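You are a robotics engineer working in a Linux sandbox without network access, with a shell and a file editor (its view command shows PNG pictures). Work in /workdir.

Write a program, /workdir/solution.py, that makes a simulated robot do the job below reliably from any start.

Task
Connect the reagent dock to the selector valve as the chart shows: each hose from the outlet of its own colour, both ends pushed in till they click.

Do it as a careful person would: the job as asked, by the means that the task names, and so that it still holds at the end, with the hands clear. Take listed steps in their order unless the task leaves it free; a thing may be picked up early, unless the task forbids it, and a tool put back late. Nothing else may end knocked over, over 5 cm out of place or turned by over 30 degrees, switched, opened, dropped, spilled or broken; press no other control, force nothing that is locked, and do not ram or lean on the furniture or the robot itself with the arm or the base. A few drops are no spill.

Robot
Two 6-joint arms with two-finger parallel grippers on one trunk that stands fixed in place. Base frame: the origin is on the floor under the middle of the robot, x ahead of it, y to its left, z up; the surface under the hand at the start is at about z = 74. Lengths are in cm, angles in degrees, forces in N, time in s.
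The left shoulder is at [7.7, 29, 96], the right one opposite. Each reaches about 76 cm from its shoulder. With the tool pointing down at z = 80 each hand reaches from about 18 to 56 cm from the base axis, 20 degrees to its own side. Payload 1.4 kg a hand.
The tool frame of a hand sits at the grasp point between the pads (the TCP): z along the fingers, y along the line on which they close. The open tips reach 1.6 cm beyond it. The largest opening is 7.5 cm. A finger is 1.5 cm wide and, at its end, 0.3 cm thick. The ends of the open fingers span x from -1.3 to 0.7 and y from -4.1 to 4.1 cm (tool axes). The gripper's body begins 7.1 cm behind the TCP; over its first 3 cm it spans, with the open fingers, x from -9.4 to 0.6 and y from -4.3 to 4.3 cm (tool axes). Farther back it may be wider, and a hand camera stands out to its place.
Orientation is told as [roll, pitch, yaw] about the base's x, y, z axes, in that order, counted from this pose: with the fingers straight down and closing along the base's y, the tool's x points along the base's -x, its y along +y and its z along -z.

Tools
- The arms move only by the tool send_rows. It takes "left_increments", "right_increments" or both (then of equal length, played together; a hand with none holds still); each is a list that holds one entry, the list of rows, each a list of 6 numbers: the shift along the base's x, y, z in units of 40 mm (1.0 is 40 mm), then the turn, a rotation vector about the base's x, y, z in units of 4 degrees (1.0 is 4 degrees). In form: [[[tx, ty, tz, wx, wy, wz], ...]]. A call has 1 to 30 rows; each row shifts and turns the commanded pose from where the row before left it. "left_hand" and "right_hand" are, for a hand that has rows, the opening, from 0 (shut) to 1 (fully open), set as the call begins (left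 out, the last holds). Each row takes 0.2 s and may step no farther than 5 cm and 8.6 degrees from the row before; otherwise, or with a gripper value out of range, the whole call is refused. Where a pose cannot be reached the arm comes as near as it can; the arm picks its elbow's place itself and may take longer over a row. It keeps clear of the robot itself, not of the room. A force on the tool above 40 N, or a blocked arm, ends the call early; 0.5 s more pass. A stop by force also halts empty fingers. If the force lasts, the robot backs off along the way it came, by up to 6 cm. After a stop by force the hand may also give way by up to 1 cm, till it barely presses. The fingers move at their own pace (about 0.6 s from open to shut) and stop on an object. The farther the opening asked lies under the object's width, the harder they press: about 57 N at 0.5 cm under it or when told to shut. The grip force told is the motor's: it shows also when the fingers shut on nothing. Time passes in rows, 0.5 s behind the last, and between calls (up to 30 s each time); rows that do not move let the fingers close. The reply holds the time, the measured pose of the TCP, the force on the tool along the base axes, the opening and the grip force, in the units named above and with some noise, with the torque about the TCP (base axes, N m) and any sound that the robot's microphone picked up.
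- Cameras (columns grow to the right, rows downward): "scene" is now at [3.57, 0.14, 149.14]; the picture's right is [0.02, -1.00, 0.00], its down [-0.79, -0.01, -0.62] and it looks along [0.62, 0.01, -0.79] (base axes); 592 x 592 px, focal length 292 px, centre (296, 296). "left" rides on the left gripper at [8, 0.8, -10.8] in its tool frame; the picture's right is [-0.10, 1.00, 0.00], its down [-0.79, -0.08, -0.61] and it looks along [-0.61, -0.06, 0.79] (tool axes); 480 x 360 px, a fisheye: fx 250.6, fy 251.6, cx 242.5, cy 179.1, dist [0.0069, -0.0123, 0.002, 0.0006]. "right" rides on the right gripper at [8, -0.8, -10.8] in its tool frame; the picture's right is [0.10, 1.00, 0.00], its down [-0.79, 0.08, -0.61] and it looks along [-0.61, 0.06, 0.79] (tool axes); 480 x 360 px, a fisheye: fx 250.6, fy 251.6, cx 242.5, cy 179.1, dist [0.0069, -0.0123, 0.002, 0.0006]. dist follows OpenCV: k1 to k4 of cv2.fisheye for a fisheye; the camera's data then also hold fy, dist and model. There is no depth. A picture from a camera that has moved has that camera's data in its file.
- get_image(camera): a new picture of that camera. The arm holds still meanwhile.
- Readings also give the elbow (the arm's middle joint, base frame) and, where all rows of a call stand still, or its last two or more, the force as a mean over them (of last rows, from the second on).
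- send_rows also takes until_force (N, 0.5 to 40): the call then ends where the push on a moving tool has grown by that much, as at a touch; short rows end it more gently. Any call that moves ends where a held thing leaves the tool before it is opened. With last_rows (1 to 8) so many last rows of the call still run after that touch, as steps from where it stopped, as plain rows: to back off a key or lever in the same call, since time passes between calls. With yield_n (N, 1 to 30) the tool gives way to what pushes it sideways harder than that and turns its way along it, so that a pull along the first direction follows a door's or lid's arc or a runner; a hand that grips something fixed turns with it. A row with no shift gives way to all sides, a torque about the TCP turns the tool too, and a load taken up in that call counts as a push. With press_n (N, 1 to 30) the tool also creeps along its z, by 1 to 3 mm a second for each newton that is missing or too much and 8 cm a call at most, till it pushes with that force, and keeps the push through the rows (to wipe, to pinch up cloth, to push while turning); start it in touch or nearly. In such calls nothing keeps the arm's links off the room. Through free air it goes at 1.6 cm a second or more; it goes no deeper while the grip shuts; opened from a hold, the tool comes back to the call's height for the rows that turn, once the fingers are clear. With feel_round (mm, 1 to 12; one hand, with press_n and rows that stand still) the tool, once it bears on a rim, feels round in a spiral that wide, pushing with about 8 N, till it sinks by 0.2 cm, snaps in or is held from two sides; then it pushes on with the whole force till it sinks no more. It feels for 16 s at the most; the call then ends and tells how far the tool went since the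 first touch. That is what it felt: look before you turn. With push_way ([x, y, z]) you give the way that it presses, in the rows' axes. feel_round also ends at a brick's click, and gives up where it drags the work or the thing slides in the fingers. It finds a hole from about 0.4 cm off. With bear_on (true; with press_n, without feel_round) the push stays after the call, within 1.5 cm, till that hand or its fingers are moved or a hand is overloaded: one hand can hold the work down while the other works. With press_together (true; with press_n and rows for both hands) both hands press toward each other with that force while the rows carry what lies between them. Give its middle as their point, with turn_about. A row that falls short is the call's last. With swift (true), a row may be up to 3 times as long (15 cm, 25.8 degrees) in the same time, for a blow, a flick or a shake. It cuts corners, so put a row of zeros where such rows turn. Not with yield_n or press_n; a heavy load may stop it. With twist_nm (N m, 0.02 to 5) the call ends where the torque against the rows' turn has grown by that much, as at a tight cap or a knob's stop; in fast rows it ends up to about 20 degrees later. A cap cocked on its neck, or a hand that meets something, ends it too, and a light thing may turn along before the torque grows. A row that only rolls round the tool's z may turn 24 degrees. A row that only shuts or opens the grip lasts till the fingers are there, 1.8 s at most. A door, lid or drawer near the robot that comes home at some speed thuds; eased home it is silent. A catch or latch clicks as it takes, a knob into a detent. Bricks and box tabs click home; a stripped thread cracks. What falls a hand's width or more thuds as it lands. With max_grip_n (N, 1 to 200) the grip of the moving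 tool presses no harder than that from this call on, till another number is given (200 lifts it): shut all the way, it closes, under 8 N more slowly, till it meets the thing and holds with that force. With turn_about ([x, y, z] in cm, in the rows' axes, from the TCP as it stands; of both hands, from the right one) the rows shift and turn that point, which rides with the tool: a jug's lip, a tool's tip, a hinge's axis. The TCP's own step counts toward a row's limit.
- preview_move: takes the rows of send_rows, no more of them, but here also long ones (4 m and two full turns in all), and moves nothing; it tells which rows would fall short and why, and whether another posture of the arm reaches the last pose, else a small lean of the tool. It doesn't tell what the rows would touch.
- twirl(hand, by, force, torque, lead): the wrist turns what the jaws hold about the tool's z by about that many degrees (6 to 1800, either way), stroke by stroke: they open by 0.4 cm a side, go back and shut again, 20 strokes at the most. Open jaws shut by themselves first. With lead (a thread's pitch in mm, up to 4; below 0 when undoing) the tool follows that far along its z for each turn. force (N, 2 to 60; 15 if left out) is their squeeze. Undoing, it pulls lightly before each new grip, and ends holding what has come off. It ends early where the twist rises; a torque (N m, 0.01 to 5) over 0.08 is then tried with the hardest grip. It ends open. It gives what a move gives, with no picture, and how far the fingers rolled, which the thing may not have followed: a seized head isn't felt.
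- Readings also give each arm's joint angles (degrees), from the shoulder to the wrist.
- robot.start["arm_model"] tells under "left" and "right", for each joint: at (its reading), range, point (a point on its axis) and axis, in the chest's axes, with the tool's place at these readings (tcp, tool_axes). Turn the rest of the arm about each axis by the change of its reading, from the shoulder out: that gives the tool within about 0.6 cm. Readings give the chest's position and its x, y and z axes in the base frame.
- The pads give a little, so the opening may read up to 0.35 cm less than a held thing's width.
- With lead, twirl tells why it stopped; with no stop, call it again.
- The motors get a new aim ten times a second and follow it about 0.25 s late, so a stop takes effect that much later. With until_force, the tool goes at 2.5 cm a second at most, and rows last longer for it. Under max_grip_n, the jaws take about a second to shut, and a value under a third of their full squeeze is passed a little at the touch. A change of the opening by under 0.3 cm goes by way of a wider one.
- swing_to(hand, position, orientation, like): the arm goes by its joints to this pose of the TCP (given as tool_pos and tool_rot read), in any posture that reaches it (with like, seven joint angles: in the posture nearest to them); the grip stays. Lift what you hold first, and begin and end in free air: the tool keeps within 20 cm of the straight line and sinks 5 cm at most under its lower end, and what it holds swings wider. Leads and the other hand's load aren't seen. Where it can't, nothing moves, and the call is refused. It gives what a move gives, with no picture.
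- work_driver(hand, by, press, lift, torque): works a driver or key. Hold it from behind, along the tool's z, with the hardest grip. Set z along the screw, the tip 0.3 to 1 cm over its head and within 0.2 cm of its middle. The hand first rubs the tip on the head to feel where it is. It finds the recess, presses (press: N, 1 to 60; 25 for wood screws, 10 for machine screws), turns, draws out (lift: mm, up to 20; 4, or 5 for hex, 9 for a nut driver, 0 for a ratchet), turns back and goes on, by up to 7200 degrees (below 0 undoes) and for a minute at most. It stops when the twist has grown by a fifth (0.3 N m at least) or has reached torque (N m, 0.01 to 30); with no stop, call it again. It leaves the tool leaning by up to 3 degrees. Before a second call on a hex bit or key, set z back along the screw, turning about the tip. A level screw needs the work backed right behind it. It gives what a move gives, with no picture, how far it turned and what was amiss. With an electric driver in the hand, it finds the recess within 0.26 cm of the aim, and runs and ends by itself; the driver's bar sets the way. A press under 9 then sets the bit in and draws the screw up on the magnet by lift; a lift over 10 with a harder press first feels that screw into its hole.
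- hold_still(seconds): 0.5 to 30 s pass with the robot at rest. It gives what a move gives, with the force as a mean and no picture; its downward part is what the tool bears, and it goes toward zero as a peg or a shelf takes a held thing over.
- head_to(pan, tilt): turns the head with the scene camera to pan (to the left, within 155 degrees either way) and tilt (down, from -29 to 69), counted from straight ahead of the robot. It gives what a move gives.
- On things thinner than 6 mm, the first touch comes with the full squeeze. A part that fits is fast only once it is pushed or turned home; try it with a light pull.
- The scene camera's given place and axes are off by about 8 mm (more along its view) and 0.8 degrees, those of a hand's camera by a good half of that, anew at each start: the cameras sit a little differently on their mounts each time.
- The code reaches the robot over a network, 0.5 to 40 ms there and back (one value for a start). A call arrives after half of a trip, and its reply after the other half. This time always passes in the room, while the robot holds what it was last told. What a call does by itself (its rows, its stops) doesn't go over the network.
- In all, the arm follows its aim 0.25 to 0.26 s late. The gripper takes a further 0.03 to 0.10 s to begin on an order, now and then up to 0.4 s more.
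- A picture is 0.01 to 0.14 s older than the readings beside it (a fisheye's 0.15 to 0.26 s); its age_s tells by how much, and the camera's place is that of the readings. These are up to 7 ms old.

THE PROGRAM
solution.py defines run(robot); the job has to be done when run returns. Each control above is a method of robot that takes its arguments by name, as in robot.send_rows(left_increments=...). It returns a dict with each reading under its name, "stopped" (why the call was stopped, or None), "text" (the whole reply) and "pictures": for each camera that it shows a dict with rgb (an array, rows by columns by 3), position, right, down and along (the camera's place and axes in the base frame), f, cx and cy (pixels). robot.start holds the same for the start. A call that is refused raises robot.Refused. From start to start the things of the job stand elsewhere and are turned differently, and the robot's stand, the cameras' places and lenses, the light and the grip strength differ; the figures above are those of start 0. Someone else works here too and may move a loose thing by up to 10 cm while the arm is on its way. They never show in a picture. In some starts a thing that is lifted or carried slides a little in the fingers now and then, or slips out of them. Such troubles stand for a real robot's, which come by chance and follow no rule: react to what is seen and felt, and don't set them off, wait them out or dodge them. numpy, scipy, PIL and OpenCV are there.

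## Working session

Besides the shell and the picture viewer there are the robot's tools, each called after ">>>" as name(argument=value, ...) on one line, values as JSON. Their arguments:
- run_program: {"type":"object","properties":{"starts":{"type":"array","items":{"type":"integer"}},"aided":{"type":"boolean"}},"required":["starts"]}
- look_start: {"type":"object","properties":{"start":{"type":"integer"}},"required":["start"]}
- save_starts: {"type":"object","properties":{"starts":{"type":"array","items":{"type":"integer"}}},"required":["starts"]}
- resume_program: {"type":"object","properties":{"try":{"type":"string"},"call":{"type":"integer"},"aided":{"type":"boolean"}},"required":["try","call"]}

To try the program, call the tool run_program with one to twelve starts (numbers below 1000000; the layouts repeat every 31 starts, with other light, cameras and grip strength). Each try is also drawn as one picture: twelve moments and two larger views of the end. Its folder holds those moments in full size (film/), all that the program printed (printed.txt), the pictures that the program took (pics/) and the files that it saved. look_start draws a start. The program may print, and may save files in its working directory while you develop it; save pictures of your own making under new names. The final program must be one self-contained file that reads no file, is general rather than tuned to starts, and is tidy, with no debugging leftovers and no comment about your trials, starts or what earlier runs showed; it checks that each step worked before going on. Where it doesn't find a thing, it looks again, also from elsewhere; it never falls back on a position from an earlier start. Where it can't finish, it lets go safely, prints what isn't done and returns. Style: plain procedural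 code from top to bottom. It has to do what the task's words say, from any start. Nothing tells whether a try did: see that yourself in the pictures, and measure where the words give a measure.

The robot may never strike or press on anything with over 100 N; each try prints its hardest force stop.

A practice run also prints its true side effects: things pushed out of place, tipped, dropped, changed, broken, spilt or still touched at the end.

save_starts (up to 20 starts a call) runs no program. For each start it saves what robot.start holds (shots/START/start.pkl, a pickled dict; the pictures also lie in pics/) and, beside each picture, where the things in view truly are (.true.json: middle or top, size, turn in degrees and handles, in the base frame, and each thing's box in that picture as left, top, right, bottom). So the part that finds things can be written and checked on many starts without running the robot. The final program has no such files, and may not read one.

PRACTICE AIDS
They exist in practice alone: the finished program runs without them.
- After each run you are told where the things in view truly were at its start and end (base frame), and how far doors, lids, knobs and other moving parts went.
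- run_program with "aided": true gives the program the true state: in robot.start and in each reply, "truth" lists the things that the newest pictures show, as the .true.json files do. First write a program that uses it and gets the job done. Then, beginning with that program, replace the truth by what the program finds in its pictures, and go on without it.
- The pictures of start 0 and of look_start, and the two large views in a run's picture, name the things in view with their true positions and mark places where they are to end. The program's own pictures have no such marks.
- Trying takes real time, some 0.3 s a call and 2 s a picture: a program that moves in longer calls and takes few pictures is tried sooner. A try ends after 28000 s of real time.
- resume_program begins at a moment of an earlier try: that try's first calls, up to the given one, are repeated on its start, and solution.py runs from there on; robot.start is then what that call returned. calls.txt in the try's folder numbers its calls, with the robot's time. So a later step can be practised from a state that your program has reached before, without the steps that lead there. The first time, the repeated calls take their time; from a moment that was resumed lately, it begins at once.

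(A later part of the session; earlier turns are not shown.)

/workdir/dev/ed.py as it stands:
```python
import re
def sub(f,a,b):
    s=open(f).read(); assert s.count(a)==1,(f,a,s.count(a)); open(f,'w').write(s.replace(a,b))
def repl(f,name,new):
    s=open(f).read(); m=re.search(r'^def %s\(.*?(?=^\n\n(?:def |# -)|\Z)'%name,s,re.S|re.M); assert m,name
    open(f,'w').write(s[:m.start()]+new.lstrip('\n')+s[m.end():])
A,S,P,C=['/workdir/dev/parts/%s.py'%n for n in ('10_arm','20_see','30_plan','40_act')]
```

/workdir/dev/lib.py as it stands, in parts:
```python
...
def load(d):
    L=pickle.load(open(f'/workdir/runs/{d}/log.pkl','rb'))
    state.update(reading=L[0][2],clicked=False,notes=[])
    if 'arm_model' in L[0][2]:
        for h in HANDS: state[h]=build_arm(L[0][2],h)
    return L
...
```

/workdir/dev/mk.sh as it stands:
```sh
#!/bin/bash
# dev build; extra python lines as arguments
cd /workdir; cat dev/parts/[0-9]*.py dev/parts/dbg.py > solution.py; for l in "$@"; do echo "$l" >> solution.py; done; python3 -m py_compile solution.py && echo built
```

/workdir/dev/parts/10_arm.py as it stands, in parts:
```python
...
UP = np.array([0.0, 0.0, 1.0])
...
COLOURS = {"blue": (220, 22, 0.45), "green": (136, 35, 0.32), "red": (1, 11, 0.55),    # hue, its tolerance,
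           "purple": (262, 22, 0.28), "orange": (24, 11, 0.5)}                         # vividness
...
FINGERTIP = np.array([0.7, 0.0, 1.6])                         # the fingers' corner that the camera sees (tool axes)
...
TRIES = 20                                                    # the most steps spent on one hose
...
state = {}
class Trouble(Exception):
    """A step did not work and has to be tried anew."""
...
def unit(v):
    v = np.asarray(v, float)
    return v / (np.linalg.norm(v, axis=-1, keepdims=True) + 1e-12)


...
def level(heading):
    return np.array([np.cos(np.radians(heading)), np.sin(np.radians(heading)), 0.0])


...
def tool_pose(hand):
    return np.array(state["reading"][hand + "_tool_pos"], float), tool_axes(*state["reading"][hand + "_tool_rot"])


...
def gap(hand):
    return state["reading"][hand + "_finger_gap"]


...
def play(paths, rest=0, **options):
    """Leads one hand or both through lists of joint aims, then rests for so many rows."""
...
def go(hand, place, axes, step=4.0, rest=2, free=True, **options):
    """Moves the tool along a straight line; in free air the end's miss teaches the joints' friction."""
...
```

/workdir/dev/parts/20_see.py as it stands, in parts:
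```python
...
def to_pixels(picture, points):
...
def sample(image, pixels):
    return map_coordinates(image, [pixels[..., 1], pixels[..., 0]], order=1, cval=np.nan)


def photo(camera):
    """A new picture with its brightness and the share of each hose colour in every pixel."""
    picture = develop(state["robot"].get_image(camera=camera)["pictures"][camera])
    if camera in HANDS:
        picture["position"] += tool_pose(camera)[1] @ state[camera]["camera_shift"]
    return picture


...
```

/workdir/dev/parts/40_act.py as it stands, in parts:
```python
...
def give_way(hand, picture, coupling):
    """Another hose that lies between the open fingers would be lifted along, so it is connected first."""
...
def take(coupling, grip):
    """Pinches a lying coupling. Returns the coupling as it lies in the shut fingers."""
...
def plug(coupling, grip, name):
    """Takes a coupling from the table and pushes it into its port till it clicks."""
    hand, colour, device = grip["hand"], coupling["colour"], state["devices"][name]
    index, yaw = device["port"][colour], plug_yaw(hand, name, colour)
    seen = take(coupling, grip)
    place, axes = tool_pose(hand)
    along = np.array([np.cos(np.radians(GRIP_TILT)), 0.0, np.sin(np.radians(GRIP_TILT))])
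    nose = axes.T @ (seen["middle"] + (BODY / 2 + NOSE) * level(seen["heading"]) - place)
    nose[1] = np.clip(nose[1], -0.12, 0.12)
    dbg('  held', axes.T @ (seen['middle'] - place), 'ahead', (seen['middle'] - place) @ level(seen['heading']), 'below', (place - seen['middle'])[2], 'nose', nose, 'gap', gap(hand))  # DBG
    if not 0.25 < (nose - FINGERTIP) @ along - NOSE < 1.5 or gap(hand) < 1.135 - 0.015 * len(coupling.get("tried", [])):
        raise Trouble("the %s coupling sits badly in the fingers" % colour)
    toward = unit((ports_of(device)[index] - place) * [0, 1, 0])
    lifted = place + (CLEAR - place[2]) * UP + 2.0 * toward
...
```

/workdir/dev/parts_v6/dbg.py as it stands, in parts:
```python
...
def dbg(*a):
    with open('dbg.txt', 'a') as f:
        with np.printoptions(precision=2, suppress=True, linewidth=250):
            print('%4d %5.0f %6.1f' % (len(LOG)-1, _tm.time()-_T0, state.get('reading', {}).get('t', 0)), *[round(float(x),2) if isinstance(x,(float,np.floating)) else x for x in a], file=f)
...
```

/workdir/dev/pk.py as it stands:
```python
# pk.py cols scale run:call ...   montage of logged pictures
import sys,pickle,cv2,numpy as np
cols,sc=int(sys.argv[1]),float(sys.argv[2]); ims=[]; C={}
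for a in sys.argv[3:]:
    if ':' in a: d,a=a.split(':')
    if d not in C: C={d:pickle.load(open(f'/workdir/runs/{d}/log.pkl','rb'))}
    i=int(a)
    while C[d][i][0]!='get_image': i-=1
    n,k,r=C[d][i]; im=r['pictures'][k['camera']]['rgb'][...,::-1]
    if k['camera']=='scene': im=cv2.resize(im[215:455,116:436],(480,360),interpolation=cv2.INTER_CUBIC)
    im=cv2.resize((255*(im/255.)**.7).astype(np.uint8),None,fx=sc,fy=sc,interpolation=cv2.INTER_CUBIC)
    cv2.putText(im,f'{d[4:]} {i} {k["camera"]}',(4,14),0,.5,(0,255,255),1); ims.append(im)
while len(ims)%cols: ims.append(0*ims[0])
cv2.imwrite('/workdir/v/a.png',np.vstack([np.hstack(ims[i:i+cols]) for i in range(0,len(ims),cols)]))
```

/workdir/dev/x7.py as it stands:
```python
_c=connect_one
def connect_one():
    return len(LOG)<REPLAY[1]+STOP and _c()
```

View /workdir/v/a.png

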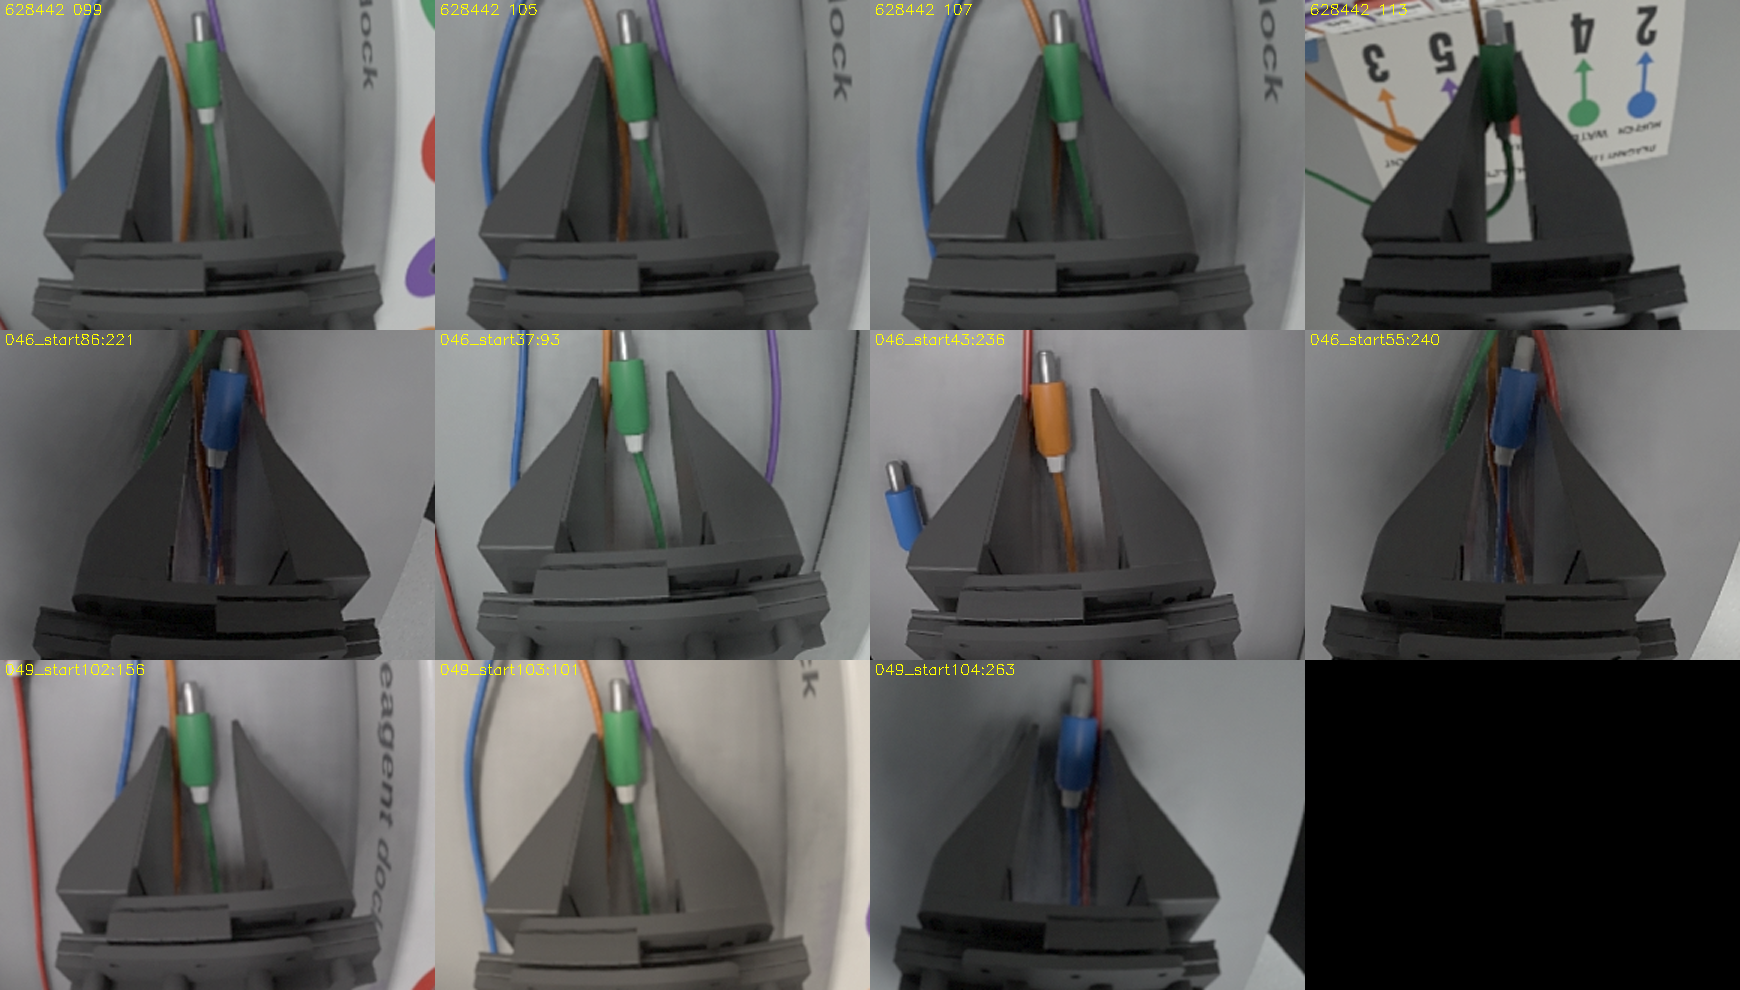

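```bash
cd /workdir && cp -r dev/parts dev/parts_v7 && sed -n 36,122p dev/parts/40_act.py && sed -n 150,168p dev/parts/40_act.py && sed -n 530,560p dev/parts/40_act.py
```

```text
def give_way(hand, picture, coupling):
    """Another hose that lies between the open fingers would be lifted along, so it is connected first."""
    colour, (place, axes) = coupling["colour"], tool_pose(hand)
    along, across = np.mgrid[-1.2:0.5:0.1, -1.0:1.01:0.05]
    between = to_pixels(picture, (place + axes @ FINGERTIP) * [1, 1, 0] + (coupling["middle"][2] - 0.45) * UP
                        + along[..., None] * level(coupling["heading"])
                        + across[..., None] * (gap(hand) / 2 - 0.1) * unit(axes[:, 1] * [1, 1, 0]))
    for other in COLOURS:
        free_to_wait = len(state["open"][colour]) == 2 and (other, colour) not in state["crossings"]
        if other != colour and state["open"][other] and free_to_wait:
            if (sample(picture["share"][other], between) > 0.4).any(1).mean() > 0.4:
                state["crossings"].append((other, colour))
                state["notes"].pop()
                raise Trouble("the %s hose lies against the %s coupling" % (other, colour))


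def sight_coupling(coupling, grip, reach):
    """Looks at a lying coupling from a little above and behind, where the fingers do not hide it."""
    hand = grip["hand"]
    place, axes, out = grip_pose(coupling, grip)
    back = -unit(axes[:, 0] * [1, 1, 0])
    view = place + 7.0 * out + grip["tilt"] / 9.0 * back
    if np.linalg.norm(tool_pose(hand)[0] - view) > 15.0:
        sweep_to(hand, view + (CLEAR - view[2]) * UP, axes, **{hand + "_hand": 0.45})
    for further in (0.0, 2.5):
        go(hand, view + further * (out + back), axes, rest=3)
        picture = photo(hand)
        seen = look_for(picture, coupling, reach)
        if seen:
            return seen, picture
    raise Trouble("the %s coupling is not where it was" % coupling["colour"])


def approach(coupling, grip):
    """Sights a coupling that was seen from afar, and makes sure that the planned grip still suits it."""
    seen, picture = sight_coupling(coupling, grip, 5.0)
    if abs(wrap(seen["heading"] - coupling["heading"])) > 90.0:
        # A finger may have hidden the hose, which tells the coupling's two ends apart.
        seen, picture = sight_coupling(dict(coupling, middle=seen["middle"]), grip, 5.0)
    turned = abs(wrap(seen["heading"] - coupling["heading"]))
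    if turned > 12.0:
        state["notes"][-1]["heading"] = seen["heading"]
        if turned > 35.0 or "tight" not in grip and grip_cost(dict(coupling, heading=seen["heading"]), grip) == np.inf:
            raise Trouble("the %s coupling does not lie as it seemed to" % coupling["colour"])
    return seen, picture


def take(coupling, grip):
    """Pinches a lying coupling. Returns the coupling as it lies in the shut fingers."""
    hand, colour = grip["hand"], coupling["colour"]
    seen, picture = approach(coupling, grip)
    for attempt in range(3):
        rooms = [finger_room(picture, seen, side) for side in (1.0, -1.0)]
        aside = (rooms[0] - rooms[1]) / 2.0 * level(seen["heading"] + 90.0)
        dbg('  rooms', rooms)  # DBG
        place, axes, out = grip_pose(seen, grip)
        go(hand, place + aside + 4.0 * out, axes, rest=0, **{hand + "_hand": sum(rooms) / 7.5})
        settle(hand, place + aside + 2.3 * out, axes, 0.35)
        seen = look_for(photo(hand), seen, 1.9) or seen
        place, axes, out = grip_pose(seen, grip)
        place = place + aside + (0.9 * np.tan(np.radians(abs(grip["lean"]))) - 0.15) * out
        if np.linalg.norm(np.cross(place - tool_pose(hand)[0], out)) > min(rooms) - RADIUS - 0.1:
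            settle(hand, place + 1.9 * out, axes, 0.25)
        touch_down(hand, place, axes, out)
        play({hand: []}, 2)
        picture = photo(hand)
        there = look_for(picture, seen, 1.9)
        off = grip_pose(there or seen, grip)[0] + aside - tool_pose(hand)[0]
        height, along, across = -off @ out, abs(off @ level(seen["heading"])), abs(off @ axes[:, 1])
        dbg('  off', height, along, across, bool(there))  # DBG
        if (height < 0.75 + 0.03 * abs(grip["lean"]) + 0.3 * attempt and across < 0.8
                and along < (0.45 if grip["tilt"] == GRIP_TILT else 0.8) and (there or attempt)):
            break
        go(hand, tool_pose(hand)[0] + 3.0 * out, axes, rest=0)
        if height > 2.0 or attempt == 2:
            state["notes"][-1]["bumps"] = coupling.get("bumps", 0) + (height > 2.0)
            raise Trouble("the fingers do not get down round the %s coupling" % colour)
        seen, picture = sight_coupling(there or seen, grip, 1.9)
    seen = there or seen
    give_way(hand, picture, seen)
    play({hand: []}, 5, **{hand + "_hand": 0.0})
    seen = look_for(photo(hand), dict(seen, middle=seen["middle"] + aside), 1.9) if holds(hand) else None
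    dbg('  gap', gap(hand))  # DBG
    if not seen:
        raise Trouble("the fingers did not get the %s coupling" % colour)
    return seen

    _, axes, out = grip_pose(spot, grip)
    place = spot["middle"] - axes @ hold
    go(hand, place + 2.5 * UP, axes, step=2.5, rest=0)
    touch_down(hand, place, axes, UP)
    play({hand: []}, 3, **{hand + "_hand": 0.36})
    go(hand, tool_pose(hand)[0] + 4.0 * out, axes, step=2.0, rest=0)


def shift(coupling, grip, spot):
    """Draws a coupling that lies badly to a better spot."""
    hand = grip["hand"]
    seen = take_at_face(coupling, grip) if "tight" in grip else take(coupling, grip)
    place, axes = tool_pose(hand)
    go(hand, place + 2.5 * grip_pose(seen, grip)[2], axes, step=1.5, rest=0)
    spot = dict(spot, middle=spot["middle"] + seen["middle"] - coupling["middle"])
    lay_down(hand, grip, spot, axes.T @ (seen["middle"] - place))


# ---------------------------------------------------------------- a hose under the dock
        park(hand)
        yield picture


def do_step(picture, coupling, name, grip):
    """Plugs a coupling in, or else puts it where it can be taken. False if neither can be tried."""
    options = [(grip["cost"] + 2.0 * len(coupling.get("tried", [])), plug, grip, name)] if grip else []
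    if not options or options[0][0] > 4.5:
        moving = plan_shift(coupling, name, picture)
        options += [(4.5 + moving[0]["cost"] / 2.0, shift, *moving)] if moving else []
    state['colour'] = coupling['colour']  # DBG
    if not options:
        dbg('STEP', coupling['colour'], name, coupling['middle'], coupling['heading'], None, 'true', truth(coupling['colour'] + ' coupling', coupling['middle']))  # DBG
        return False
    _, action, grip, *details = min(options, key=lambda option: option[0])
    dbg('STEP', coupling['colour'], name, coupling['middle'], coupling['heading'], grip, action.__name__, (details[0]['middle'], details[0]['heading']) if action is shift else '', 'true', truth(coupling['colour'] + ' coupling', coupling['middle']))  # DBG
    state["tries"][coupling["colour"]] += 1
    state["notes"].append(dict(colour=coupling["colour"], middle=coupling["middle"],
                               tried=coupling.get("tried", []) + [grip]))
    try:
        action(coupling, grip, *details)
    except Trouble as trouble:
        print("Trying again:", trouble)
        dbg('TROUBLE', trouble)  # DBG
        recover(grip["hand"], coupling, name, picture)
    park(grip["hand"])
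    dump()  # DBG
    return True


def connect_one():
```

```bash
cd /workdir && python3 - <<'E'
exec(open('/workdir/dev/ed.py').read())
repl(C,'give_way','''
def hose_between(hand, picture, coupling):
    """Whether another loose hose lies between the open fingers, where it would be lifted along with the coupling."""
    place, axes = tool_pose(hand)
    along, across = np.mgrid[-1.2:0.5:0.1, -1.0:1.01:0.05]
    between = to_pixels(picture, (place + axes @ FINGERTIP) * [1, 1, 0] + (coupling["middle"][2] - 0.45) * UP
                        + along[..., None] * level(coupling["heading"])
                        + across[..., None] * (gap(hand) / 2 - 0.1) * unit(axes[:, 1] * [1, 1, 0]))
    return any((sample(picture["share"][other], between) > 0.4).any(1).mean() > 0.4
               for other in COLOURS if other != coupling["colour"] and state["open"][other])
''')
sub(C,'''def take(coupling, grip):
''','''def take(coupling, grip, for_plugging):
''')
sub(C,'''    give_way(hand, picture, seen)
''','''    if not for_plugging and (coupling.get("crowded") or hose_between(hand, picture, seen)):
        # Pinched by its upper half, a coupling comes up without the hose that lies against it.
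        rise = 0.9 - 0.03 * abs(grip["lean"]) - 0.5 * max(height, 0.0) - 0.1 * len(coupling.get("tried", []))
        dbg('  high from', tool_pose(hand)[0], rise, state['reading'][hand + '_force'])  # DBG
        go(hand, tool_pose(hand)[0] + max(rise, 0.0) * out, axes, free=False)
        dbg('  high at', tool_pose(hand)[0], state['reading'][hand + '_force']); photo(hand)  # DBG
    elif not coupling.get("crowded") and state["tries"][colour] < TRIES / 2 and hose_between(hand, picture, seen):
        state["notes"][-1]["crowded"] = True
        raise Trouble("another hose lies against the %s coupling" % colour)
''')
sub(C,'''else take(coupling, grip)
''','''else take(coupling, grip, False)
''')
sub(C,'''    seen = take(coupling, grip)
''','''    seen = take(coupling, grip, True)
''')
sub(C,'''    spot = dict(spot, middle=spot["middle"] + seen["middle"] - coupling["middle"])
''','''    if coupling.get('crowded'): play({hand: []}, 2); photo(hand); dbg('  lifted', gap(hand), axes.T @ (seen['middle'] - place))  # DBG
    spot = dict(spot, middle=spot["middle"] + seen["middle"] - coupling["middle"])
''')
sub(C,'''    options = [(grip["cost"] + 2.0 * len(coupling.get("tried", [])), plug, grip, name)] if grip else []
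''','''    doubt = 2.0 * len(coupling.get("tried", [])) + 10.0 * coupling.get("crowded", False)
    options = [(grip["cost"] + doubt, plug, grip, name)] if grip else []
''')
E
dev/mk.sh; python3 -c "
for s in (86,37,43,55,102,103,104,628442): print(s,s%31)"; grep -E "STEP|TROUBLE|CROSS" runs/049_start103/dbg.txt | cut -c1-120 | head -8; ls dev/*.py | tr '\n' ' '
```

```text
built
86 24
37 6
43 12
55 24
102 9
103 10
104 11
628442 10
   9    16   10.1 CROSS [('blue', 'orange')]
  11    33   10.1 STEP purple dock [49.85 51.   74.7 ] 83.3 {'hand': 'left', 'tilt': 0.0, 'flip': True, 'lean': 0.0, 'co
  47    91   59.8 STEP green valve [ 44.85 -21.    74.7 ] -84.92 {'hand': 'right', 'tilt': 27.0, 'flip': False, 'lean': 
  89   174  117.7 STEP green dock [44.6  31.25 74.7 ] 89.61 {'hand': 'left', 'tilt': 27.0, 'flip': False, 'lean': 0.0, '
 130   270  173.7 STEP purple dock [41.35 53.5  74.7 ] 96.79 {'hand': 'left', 'tilt': 27.0, 'flip': False, 'lean': 0.0, 
 171   352  227.4 STEP purple valve [45.1  1.  74.7] -80.14 {'hand': 'right', 'tilt': 0.0, 'flip': False, 'lean': 0.0, '
 196   392  261.4 STEP purple valve [46.1 -3.5 74.7] -74.43 {'hand': 'right', 'tilt': 27.0, 'flip': False, 'lean': 8.0, 
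 235   467  312.8 STEP blue dock [45.1  52.25 74.7 ] 74.43 {'hand': 'left', 'tilt': 0.0, 'flip': True, 'lean': 0.0, 'cos
dev/base0.py dev/cam.py dev/col.py dev/drag.py dev/e1.py dev/e2.py dev/e3.py dev/e4.py dev/e5.py dev/ed.py dev/ehead.py dev/feel.py dev/final.py dev/final_v1.py dev/gp.py dev/kin.py dev/lag.py dev/lay.py dev/lay2.py dev/lib.py dev/mont.py dev/pk.py dev/reach.py dev/rp.py dev/rp2.py dev/s2.py dev/sc.py dev/t1.py dev/t10.py dev/t11.py dev/t12.py dev/t13.py dev/t14.py dev/t15.py dev/t16.py dev/t17.py dev/t18.py dev/t19.py dev/t2.py dev/t20.py dev/t21.py dev/t22.py dev/t23.py dev/t24.py dev/t25.py dev/t26.py dev/t27.py dev/t3.py dev/t4.py dev/t40.py dev/t5.py dev/t6.py dev/t7.py dev/t8.py dev/t9.py dev/tr.py dev/x1.py dev/x2.py dev/x3.py dev/x4.py dev/x5.py dev/x6.py dev/x7.py dev/x8.py dev/zs.py 
```

```bash
cd /workdir && dev/mk.sh "REPLAY=('runs/049_start103',101)" "STOP=50" "$(cat dev/x7.py)"; sed -n 98,104p runs/049_start103/calls.txt | cut -c1-120
```

```text
built
98 134.1 s send_rows
99 135.2 s send_rows
100 136.2 s send_rows
101 136.2 s get_image
102 138.1 s send_rows
103 138.1 s get_image
104 139.5 s send_rows
```

>>> resume_program(try="049_start103", call=101, aided=true)

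```text
start 103: the program ran to its end; ended at 228 s after 53 calls; force stops 0; side effects: none; picture: runs/054_start103/film.png
truly, at the start (base frame, cm): blue hose middle [38.5, 24.9, 74.4]; blue coupling middle [45.7, 50.7, 74.6], turned -13.0 degrees; blue coupling middle [35.5, -1.9, 74.6], turned -8.0 degrees; green hose middle [44.6, 5.5, 74.3]; green coupling middle [44.8, 32.7, 74.7], turned 1.0 degrees; green coupling middle [44.7, -21.8, 74.6], turned 0.0 degrees; red hose middle [30.0, 14.8, 74.3]; red coupling middle [28.6, 42.0, 74.7], turned 5.0 degrees; red coupling middle [31.9, -12.4, 74.6], turned 3.0 degrees; purple hose middle [48.1, 22.6, 74.3]; purple coupling middle [50.2, 49.8, 74.7], turned -3.0 degrees; purple coupling middle [46.5, -4.6, 74.6], turned -4.0 degrees; orange hose middle [41.5, 15.0, 74.3]; orange coupling middle [40.0, 41.6, 74.6], turned 21.0 degrees; orange coupling middle [38.9, -12.0, 74.6], turned -4.0 degrees; reagent dock middle [57.8, 30.1, 77.3], turned -88.0 degrees
truly, at the end (base frame, cm): blue hose middle [38.4, 24.8, 74.4]; blue coupling middle [45.7, 50.7, 74.7], turned -16.0 degrees; blue coupling middle [35.6, -2.1, 74.6], turned -3.0 degrees; green hose middle [50.0, 10.5, 80.2]; green coupling middle [39.5, 30.2, 74.6], turned 176.0 degrees; green coupling middle [56.4, -4.4, 81.4], turned -155.0 degrees; red hose middle [30.0, 14.8, 74.3]; red coupling middle [28.6, 42.0, 74.7], turned 5.0 degrees; red coupling middle [31.9, -12.4, 74.6], turned 3.0 degrees; purple hose middle [45.7, 25.2, 74.4]; purple coupling middle [41.7, 52.1, 74.7], turned 11.0 degrees; purple coupling middle [46.6, -1.9, 74.6], turned -4.0 degrees; orange hose middle [41.3, 15.0, 74.3]; orange coupling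 middle [40.0, 41.8, 74.6], turned 19.0 degrees; orange coupling middle [38.9, -12.0, 74.6], turned -3.0 degrees
Trying again: another hose lies against the green coupling
Trying again: the fingers did not get the green coupling
Not done: the blue hose is not in the dock.
Not done: the blue hose is not in the valve.
Not done: the green hose is not in the dock.
Not done: the red hose is not in the dock.
Not done: the red hose is not in the valve.
Not done: the purple hose is not in the dock.
Not done: the purple hose is not in the valve.
Not done: the orange hose is not in the dock.
Not done: the orange hose is not in the valve.
```

```bash
cd /workdir && awk '$1>=100' runs/054_start103/dbg.txt | grep -vE "follow" | cut -c1-200; python3 - <<'E'
import pickle
L=pickle.load(open('/workdir/runs/054_start103/log.pkl','rb'))
print([(i,k['camera']) for i,(n,k,r) in enumerate(L) if n=='get_image' and i>100])
E
```

```text
 101   166  136.2   look (array([44.05, 30.72, 74.38]), 93) agree 1.0 true ([44.4, 30.3, 74.7], 0.0, 90)
 101   166  136.2   off 0.38 0.01 0.04 True
 101   166  136.2 TROUBLE another hose lies against the green coupling
 106   228  165.3 STEP green dock [44.6  31.25 74.7 ] 91.37 {'hand': 'left', 'tilt': 0.0, 'flip': False, 'lean': 0.0, 'cost': 0.0} shift (array([40.6, 30.8, 74.7]), 88.68171500202416) true ([44.3, 30.
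 109   234  173.5   look (array([43.84, 30.28, 74.3 ]), 96) agree 1.0 true ([44.3, 30.4, 74.6], 1.0, 90)
 109   234  173.5   rooms [1.0, 1.0]
 112   238  175.9   look (array([43.95, 30.64, 74.3 ]), 95) agree 1.0 true ([44.3, 30.4, 74.6], 1.0, 90)
 114   240  178.7     down 0.7 0.14 [ 0.1  -0.11  0.  ] [1.2, -0.8, 2.9]
 115   242  179.9     down 0.0 0.61 [ 0.16 -0.08  0.  ] [-1.2, -1.7, 7.5]
 117   245  180.8   look (array([43.93, 30.75, 74.36]), 92) agree 0.93 true ([44.3, 30.4, 74.7], 1.0, 90)
 117   245  180.8   off 0.39 0.2 0.17 True
 117   245  180.8   high from [44.13 30.39 75.65] 0.6 [-1.3, -2.4, 7.1]
 118   248  182.2   high at [44.11 30.32 76.39] [-0.5, -0.7, -5.4]
 120   252  184.0   gap 0.0
 120   252  184.0 TROUBLE the fingers did not get the green coupling
 125   261  192.4 STEP green dock [44.6  31.25 74.7 ] 90.16 {'hand': 'left', 'tilt': 0.0, 'flip': True, 'lean': 0.0, 'cost': 0.0} shift (array([40.6, 30.8, 74.7]), 87.52561470583198) true ([44.2, 30.4
 128   272  201.8   look (array([44.59, 29.84, 74.3 ]), 95) agree 0.97 true ([44.2, 30.4, 74.7], 179.0, 90)
 128   272  201.8   rooms [1.0, 1.0]
 131   275  204.1   look (array([44.47, 30.48, 74.3 ]), 93) agree 0.8 true ([44.2, 30.4, 74.7], 179.0, 90)
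 133   278  207.1     down 0.7 0.19 [-0.   -0.05  0.  ] [-2.3, -0.3, 6.0]
 134   280  208.2     down 0.0 0.84 [0.03 0.07 0.  ] [-1.9, -0.7, 8.3]
 136   283  209.1   look (array([44.6 , 30.56, 74.3 ]), 95) agree 0.6 true ([44.2, 30.4, 74.7], 179.0, 90)
 136   283  209.1   off 0.68 0.0 0.1 True
 136   283  209.1   high from [44.49 30.72 75.88] 0.36 [-0.7, -0.1, 8.4]
 137   285  210.6   high at [44.01 30.64 76.13] [4.8, 0.7, -6.3]
 140   291  212.4   look (array([43.87, 30.78, 74.46]), 98) agree 0.53 true ([43.7, 30.5, 74.8], 179.0, 90)
 140   291  212.4   gap 1.24
 143   295  214.5   lifted 1.24 [-0.16  0.08  1.74]
 145   299  216.7     down 1.7 0.02 [-0.05  0.02  0.  ] [0.5, -0.4, 3.1]
 146   300  217.9     down 0.7 0.01 [-0.05 -0.02  0.  ] [0.7, -0.9, 3.5]
 147   302  219.0     down 0.0 0.1 [0.04 0.04 0.  ] [-3.6, -1.0, 3.5]
 148   303  219.9     down -0.4 0.26 [ 0.02 -0.03  0.  ] [-0.7, 0.5, 5.6]
 154   311  228.2 END {'blue': ['dock', 'valve'], 'green': ['dock'], 'red': ['dock', 'valve'], 'purple': ['dock', 'valve'], 'orange': ['dock', 'valve']} {'blue': 0, 'green': 4, 'red': 0, 'purple': 1, 
[(101, 'left'), (106, 'scene'), (109, 'left'), (112, 'left'), (117, 'left'), (119, 'left'), (125, 'scene'), (128, 'left'), (131, 'left'), (136, 'left'), (138, 'left'), (140, 'left'), (143, 'left'), (154, 'scene')]
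```

```bash
cd /workdir && python3 dev/pk.py 4 0.9 054_start103:112 117 119 125 136 140 143 154
```

```text
(no output)
```

View /workdir/v/a.png

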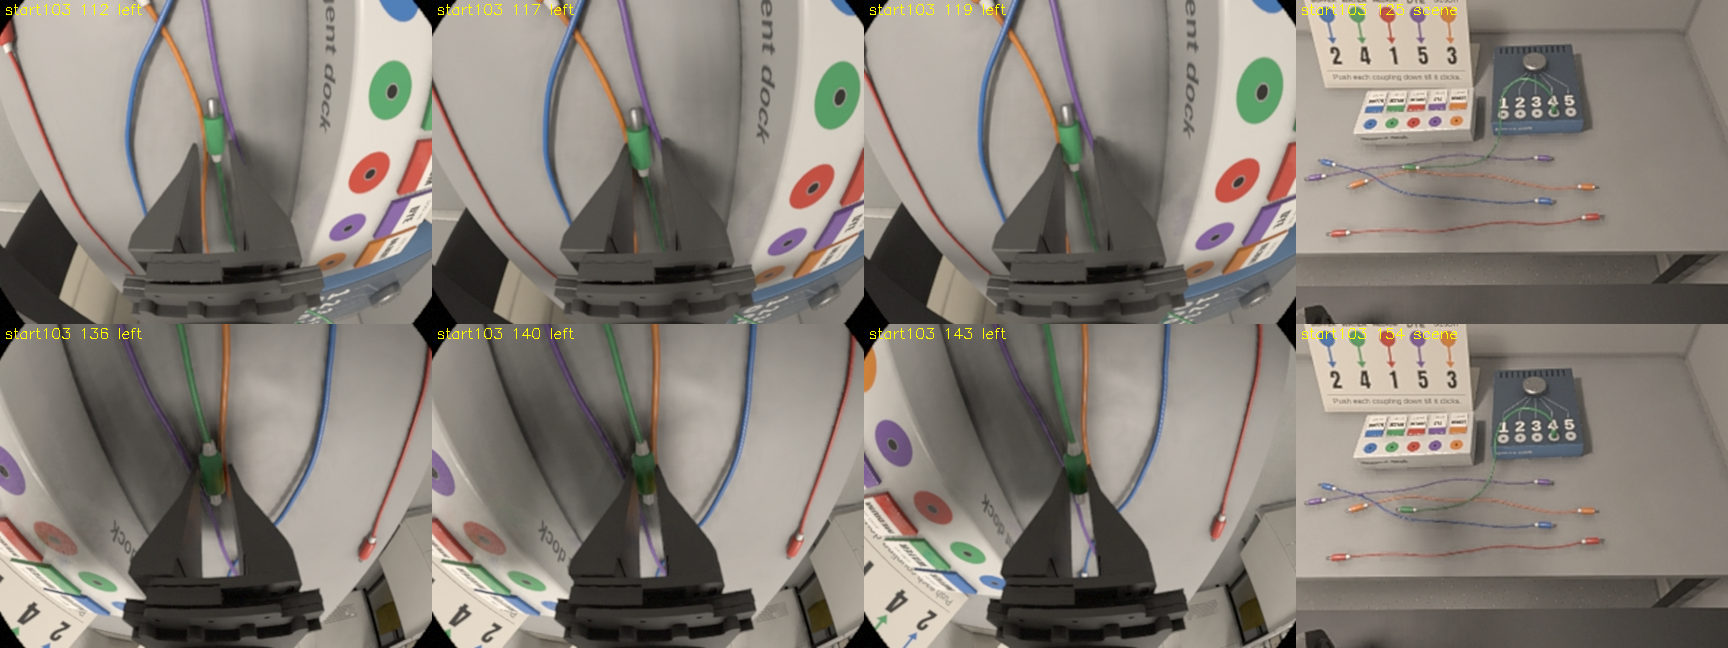

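```bash
cd /workdir && python3 - <<'E'
exec(open('/workdir/dev/ed.py').read())
sub(C,'''rise = 0.9 - 0.03 * abs(grip["lean"]) - 0.5 * max(height, 0.0) - 0.1 * len(coupling.get("tried", []))''','''rise = 0.75 - max(height, 0.03 * abs(grip["lean"])) - 0.08 * len(coupling.get("tried", []))''')
sub(C,'''        go(hand, tool_pose(hand)[0] + max(rise, 0.0) * out, axes, free=False)
''','''        if rise > 0.1:
            go(hand, tool_pose(hand)[0] + rise * out, axes, free=False)
''')
E
dev/mk.sh
```

```text
built
```

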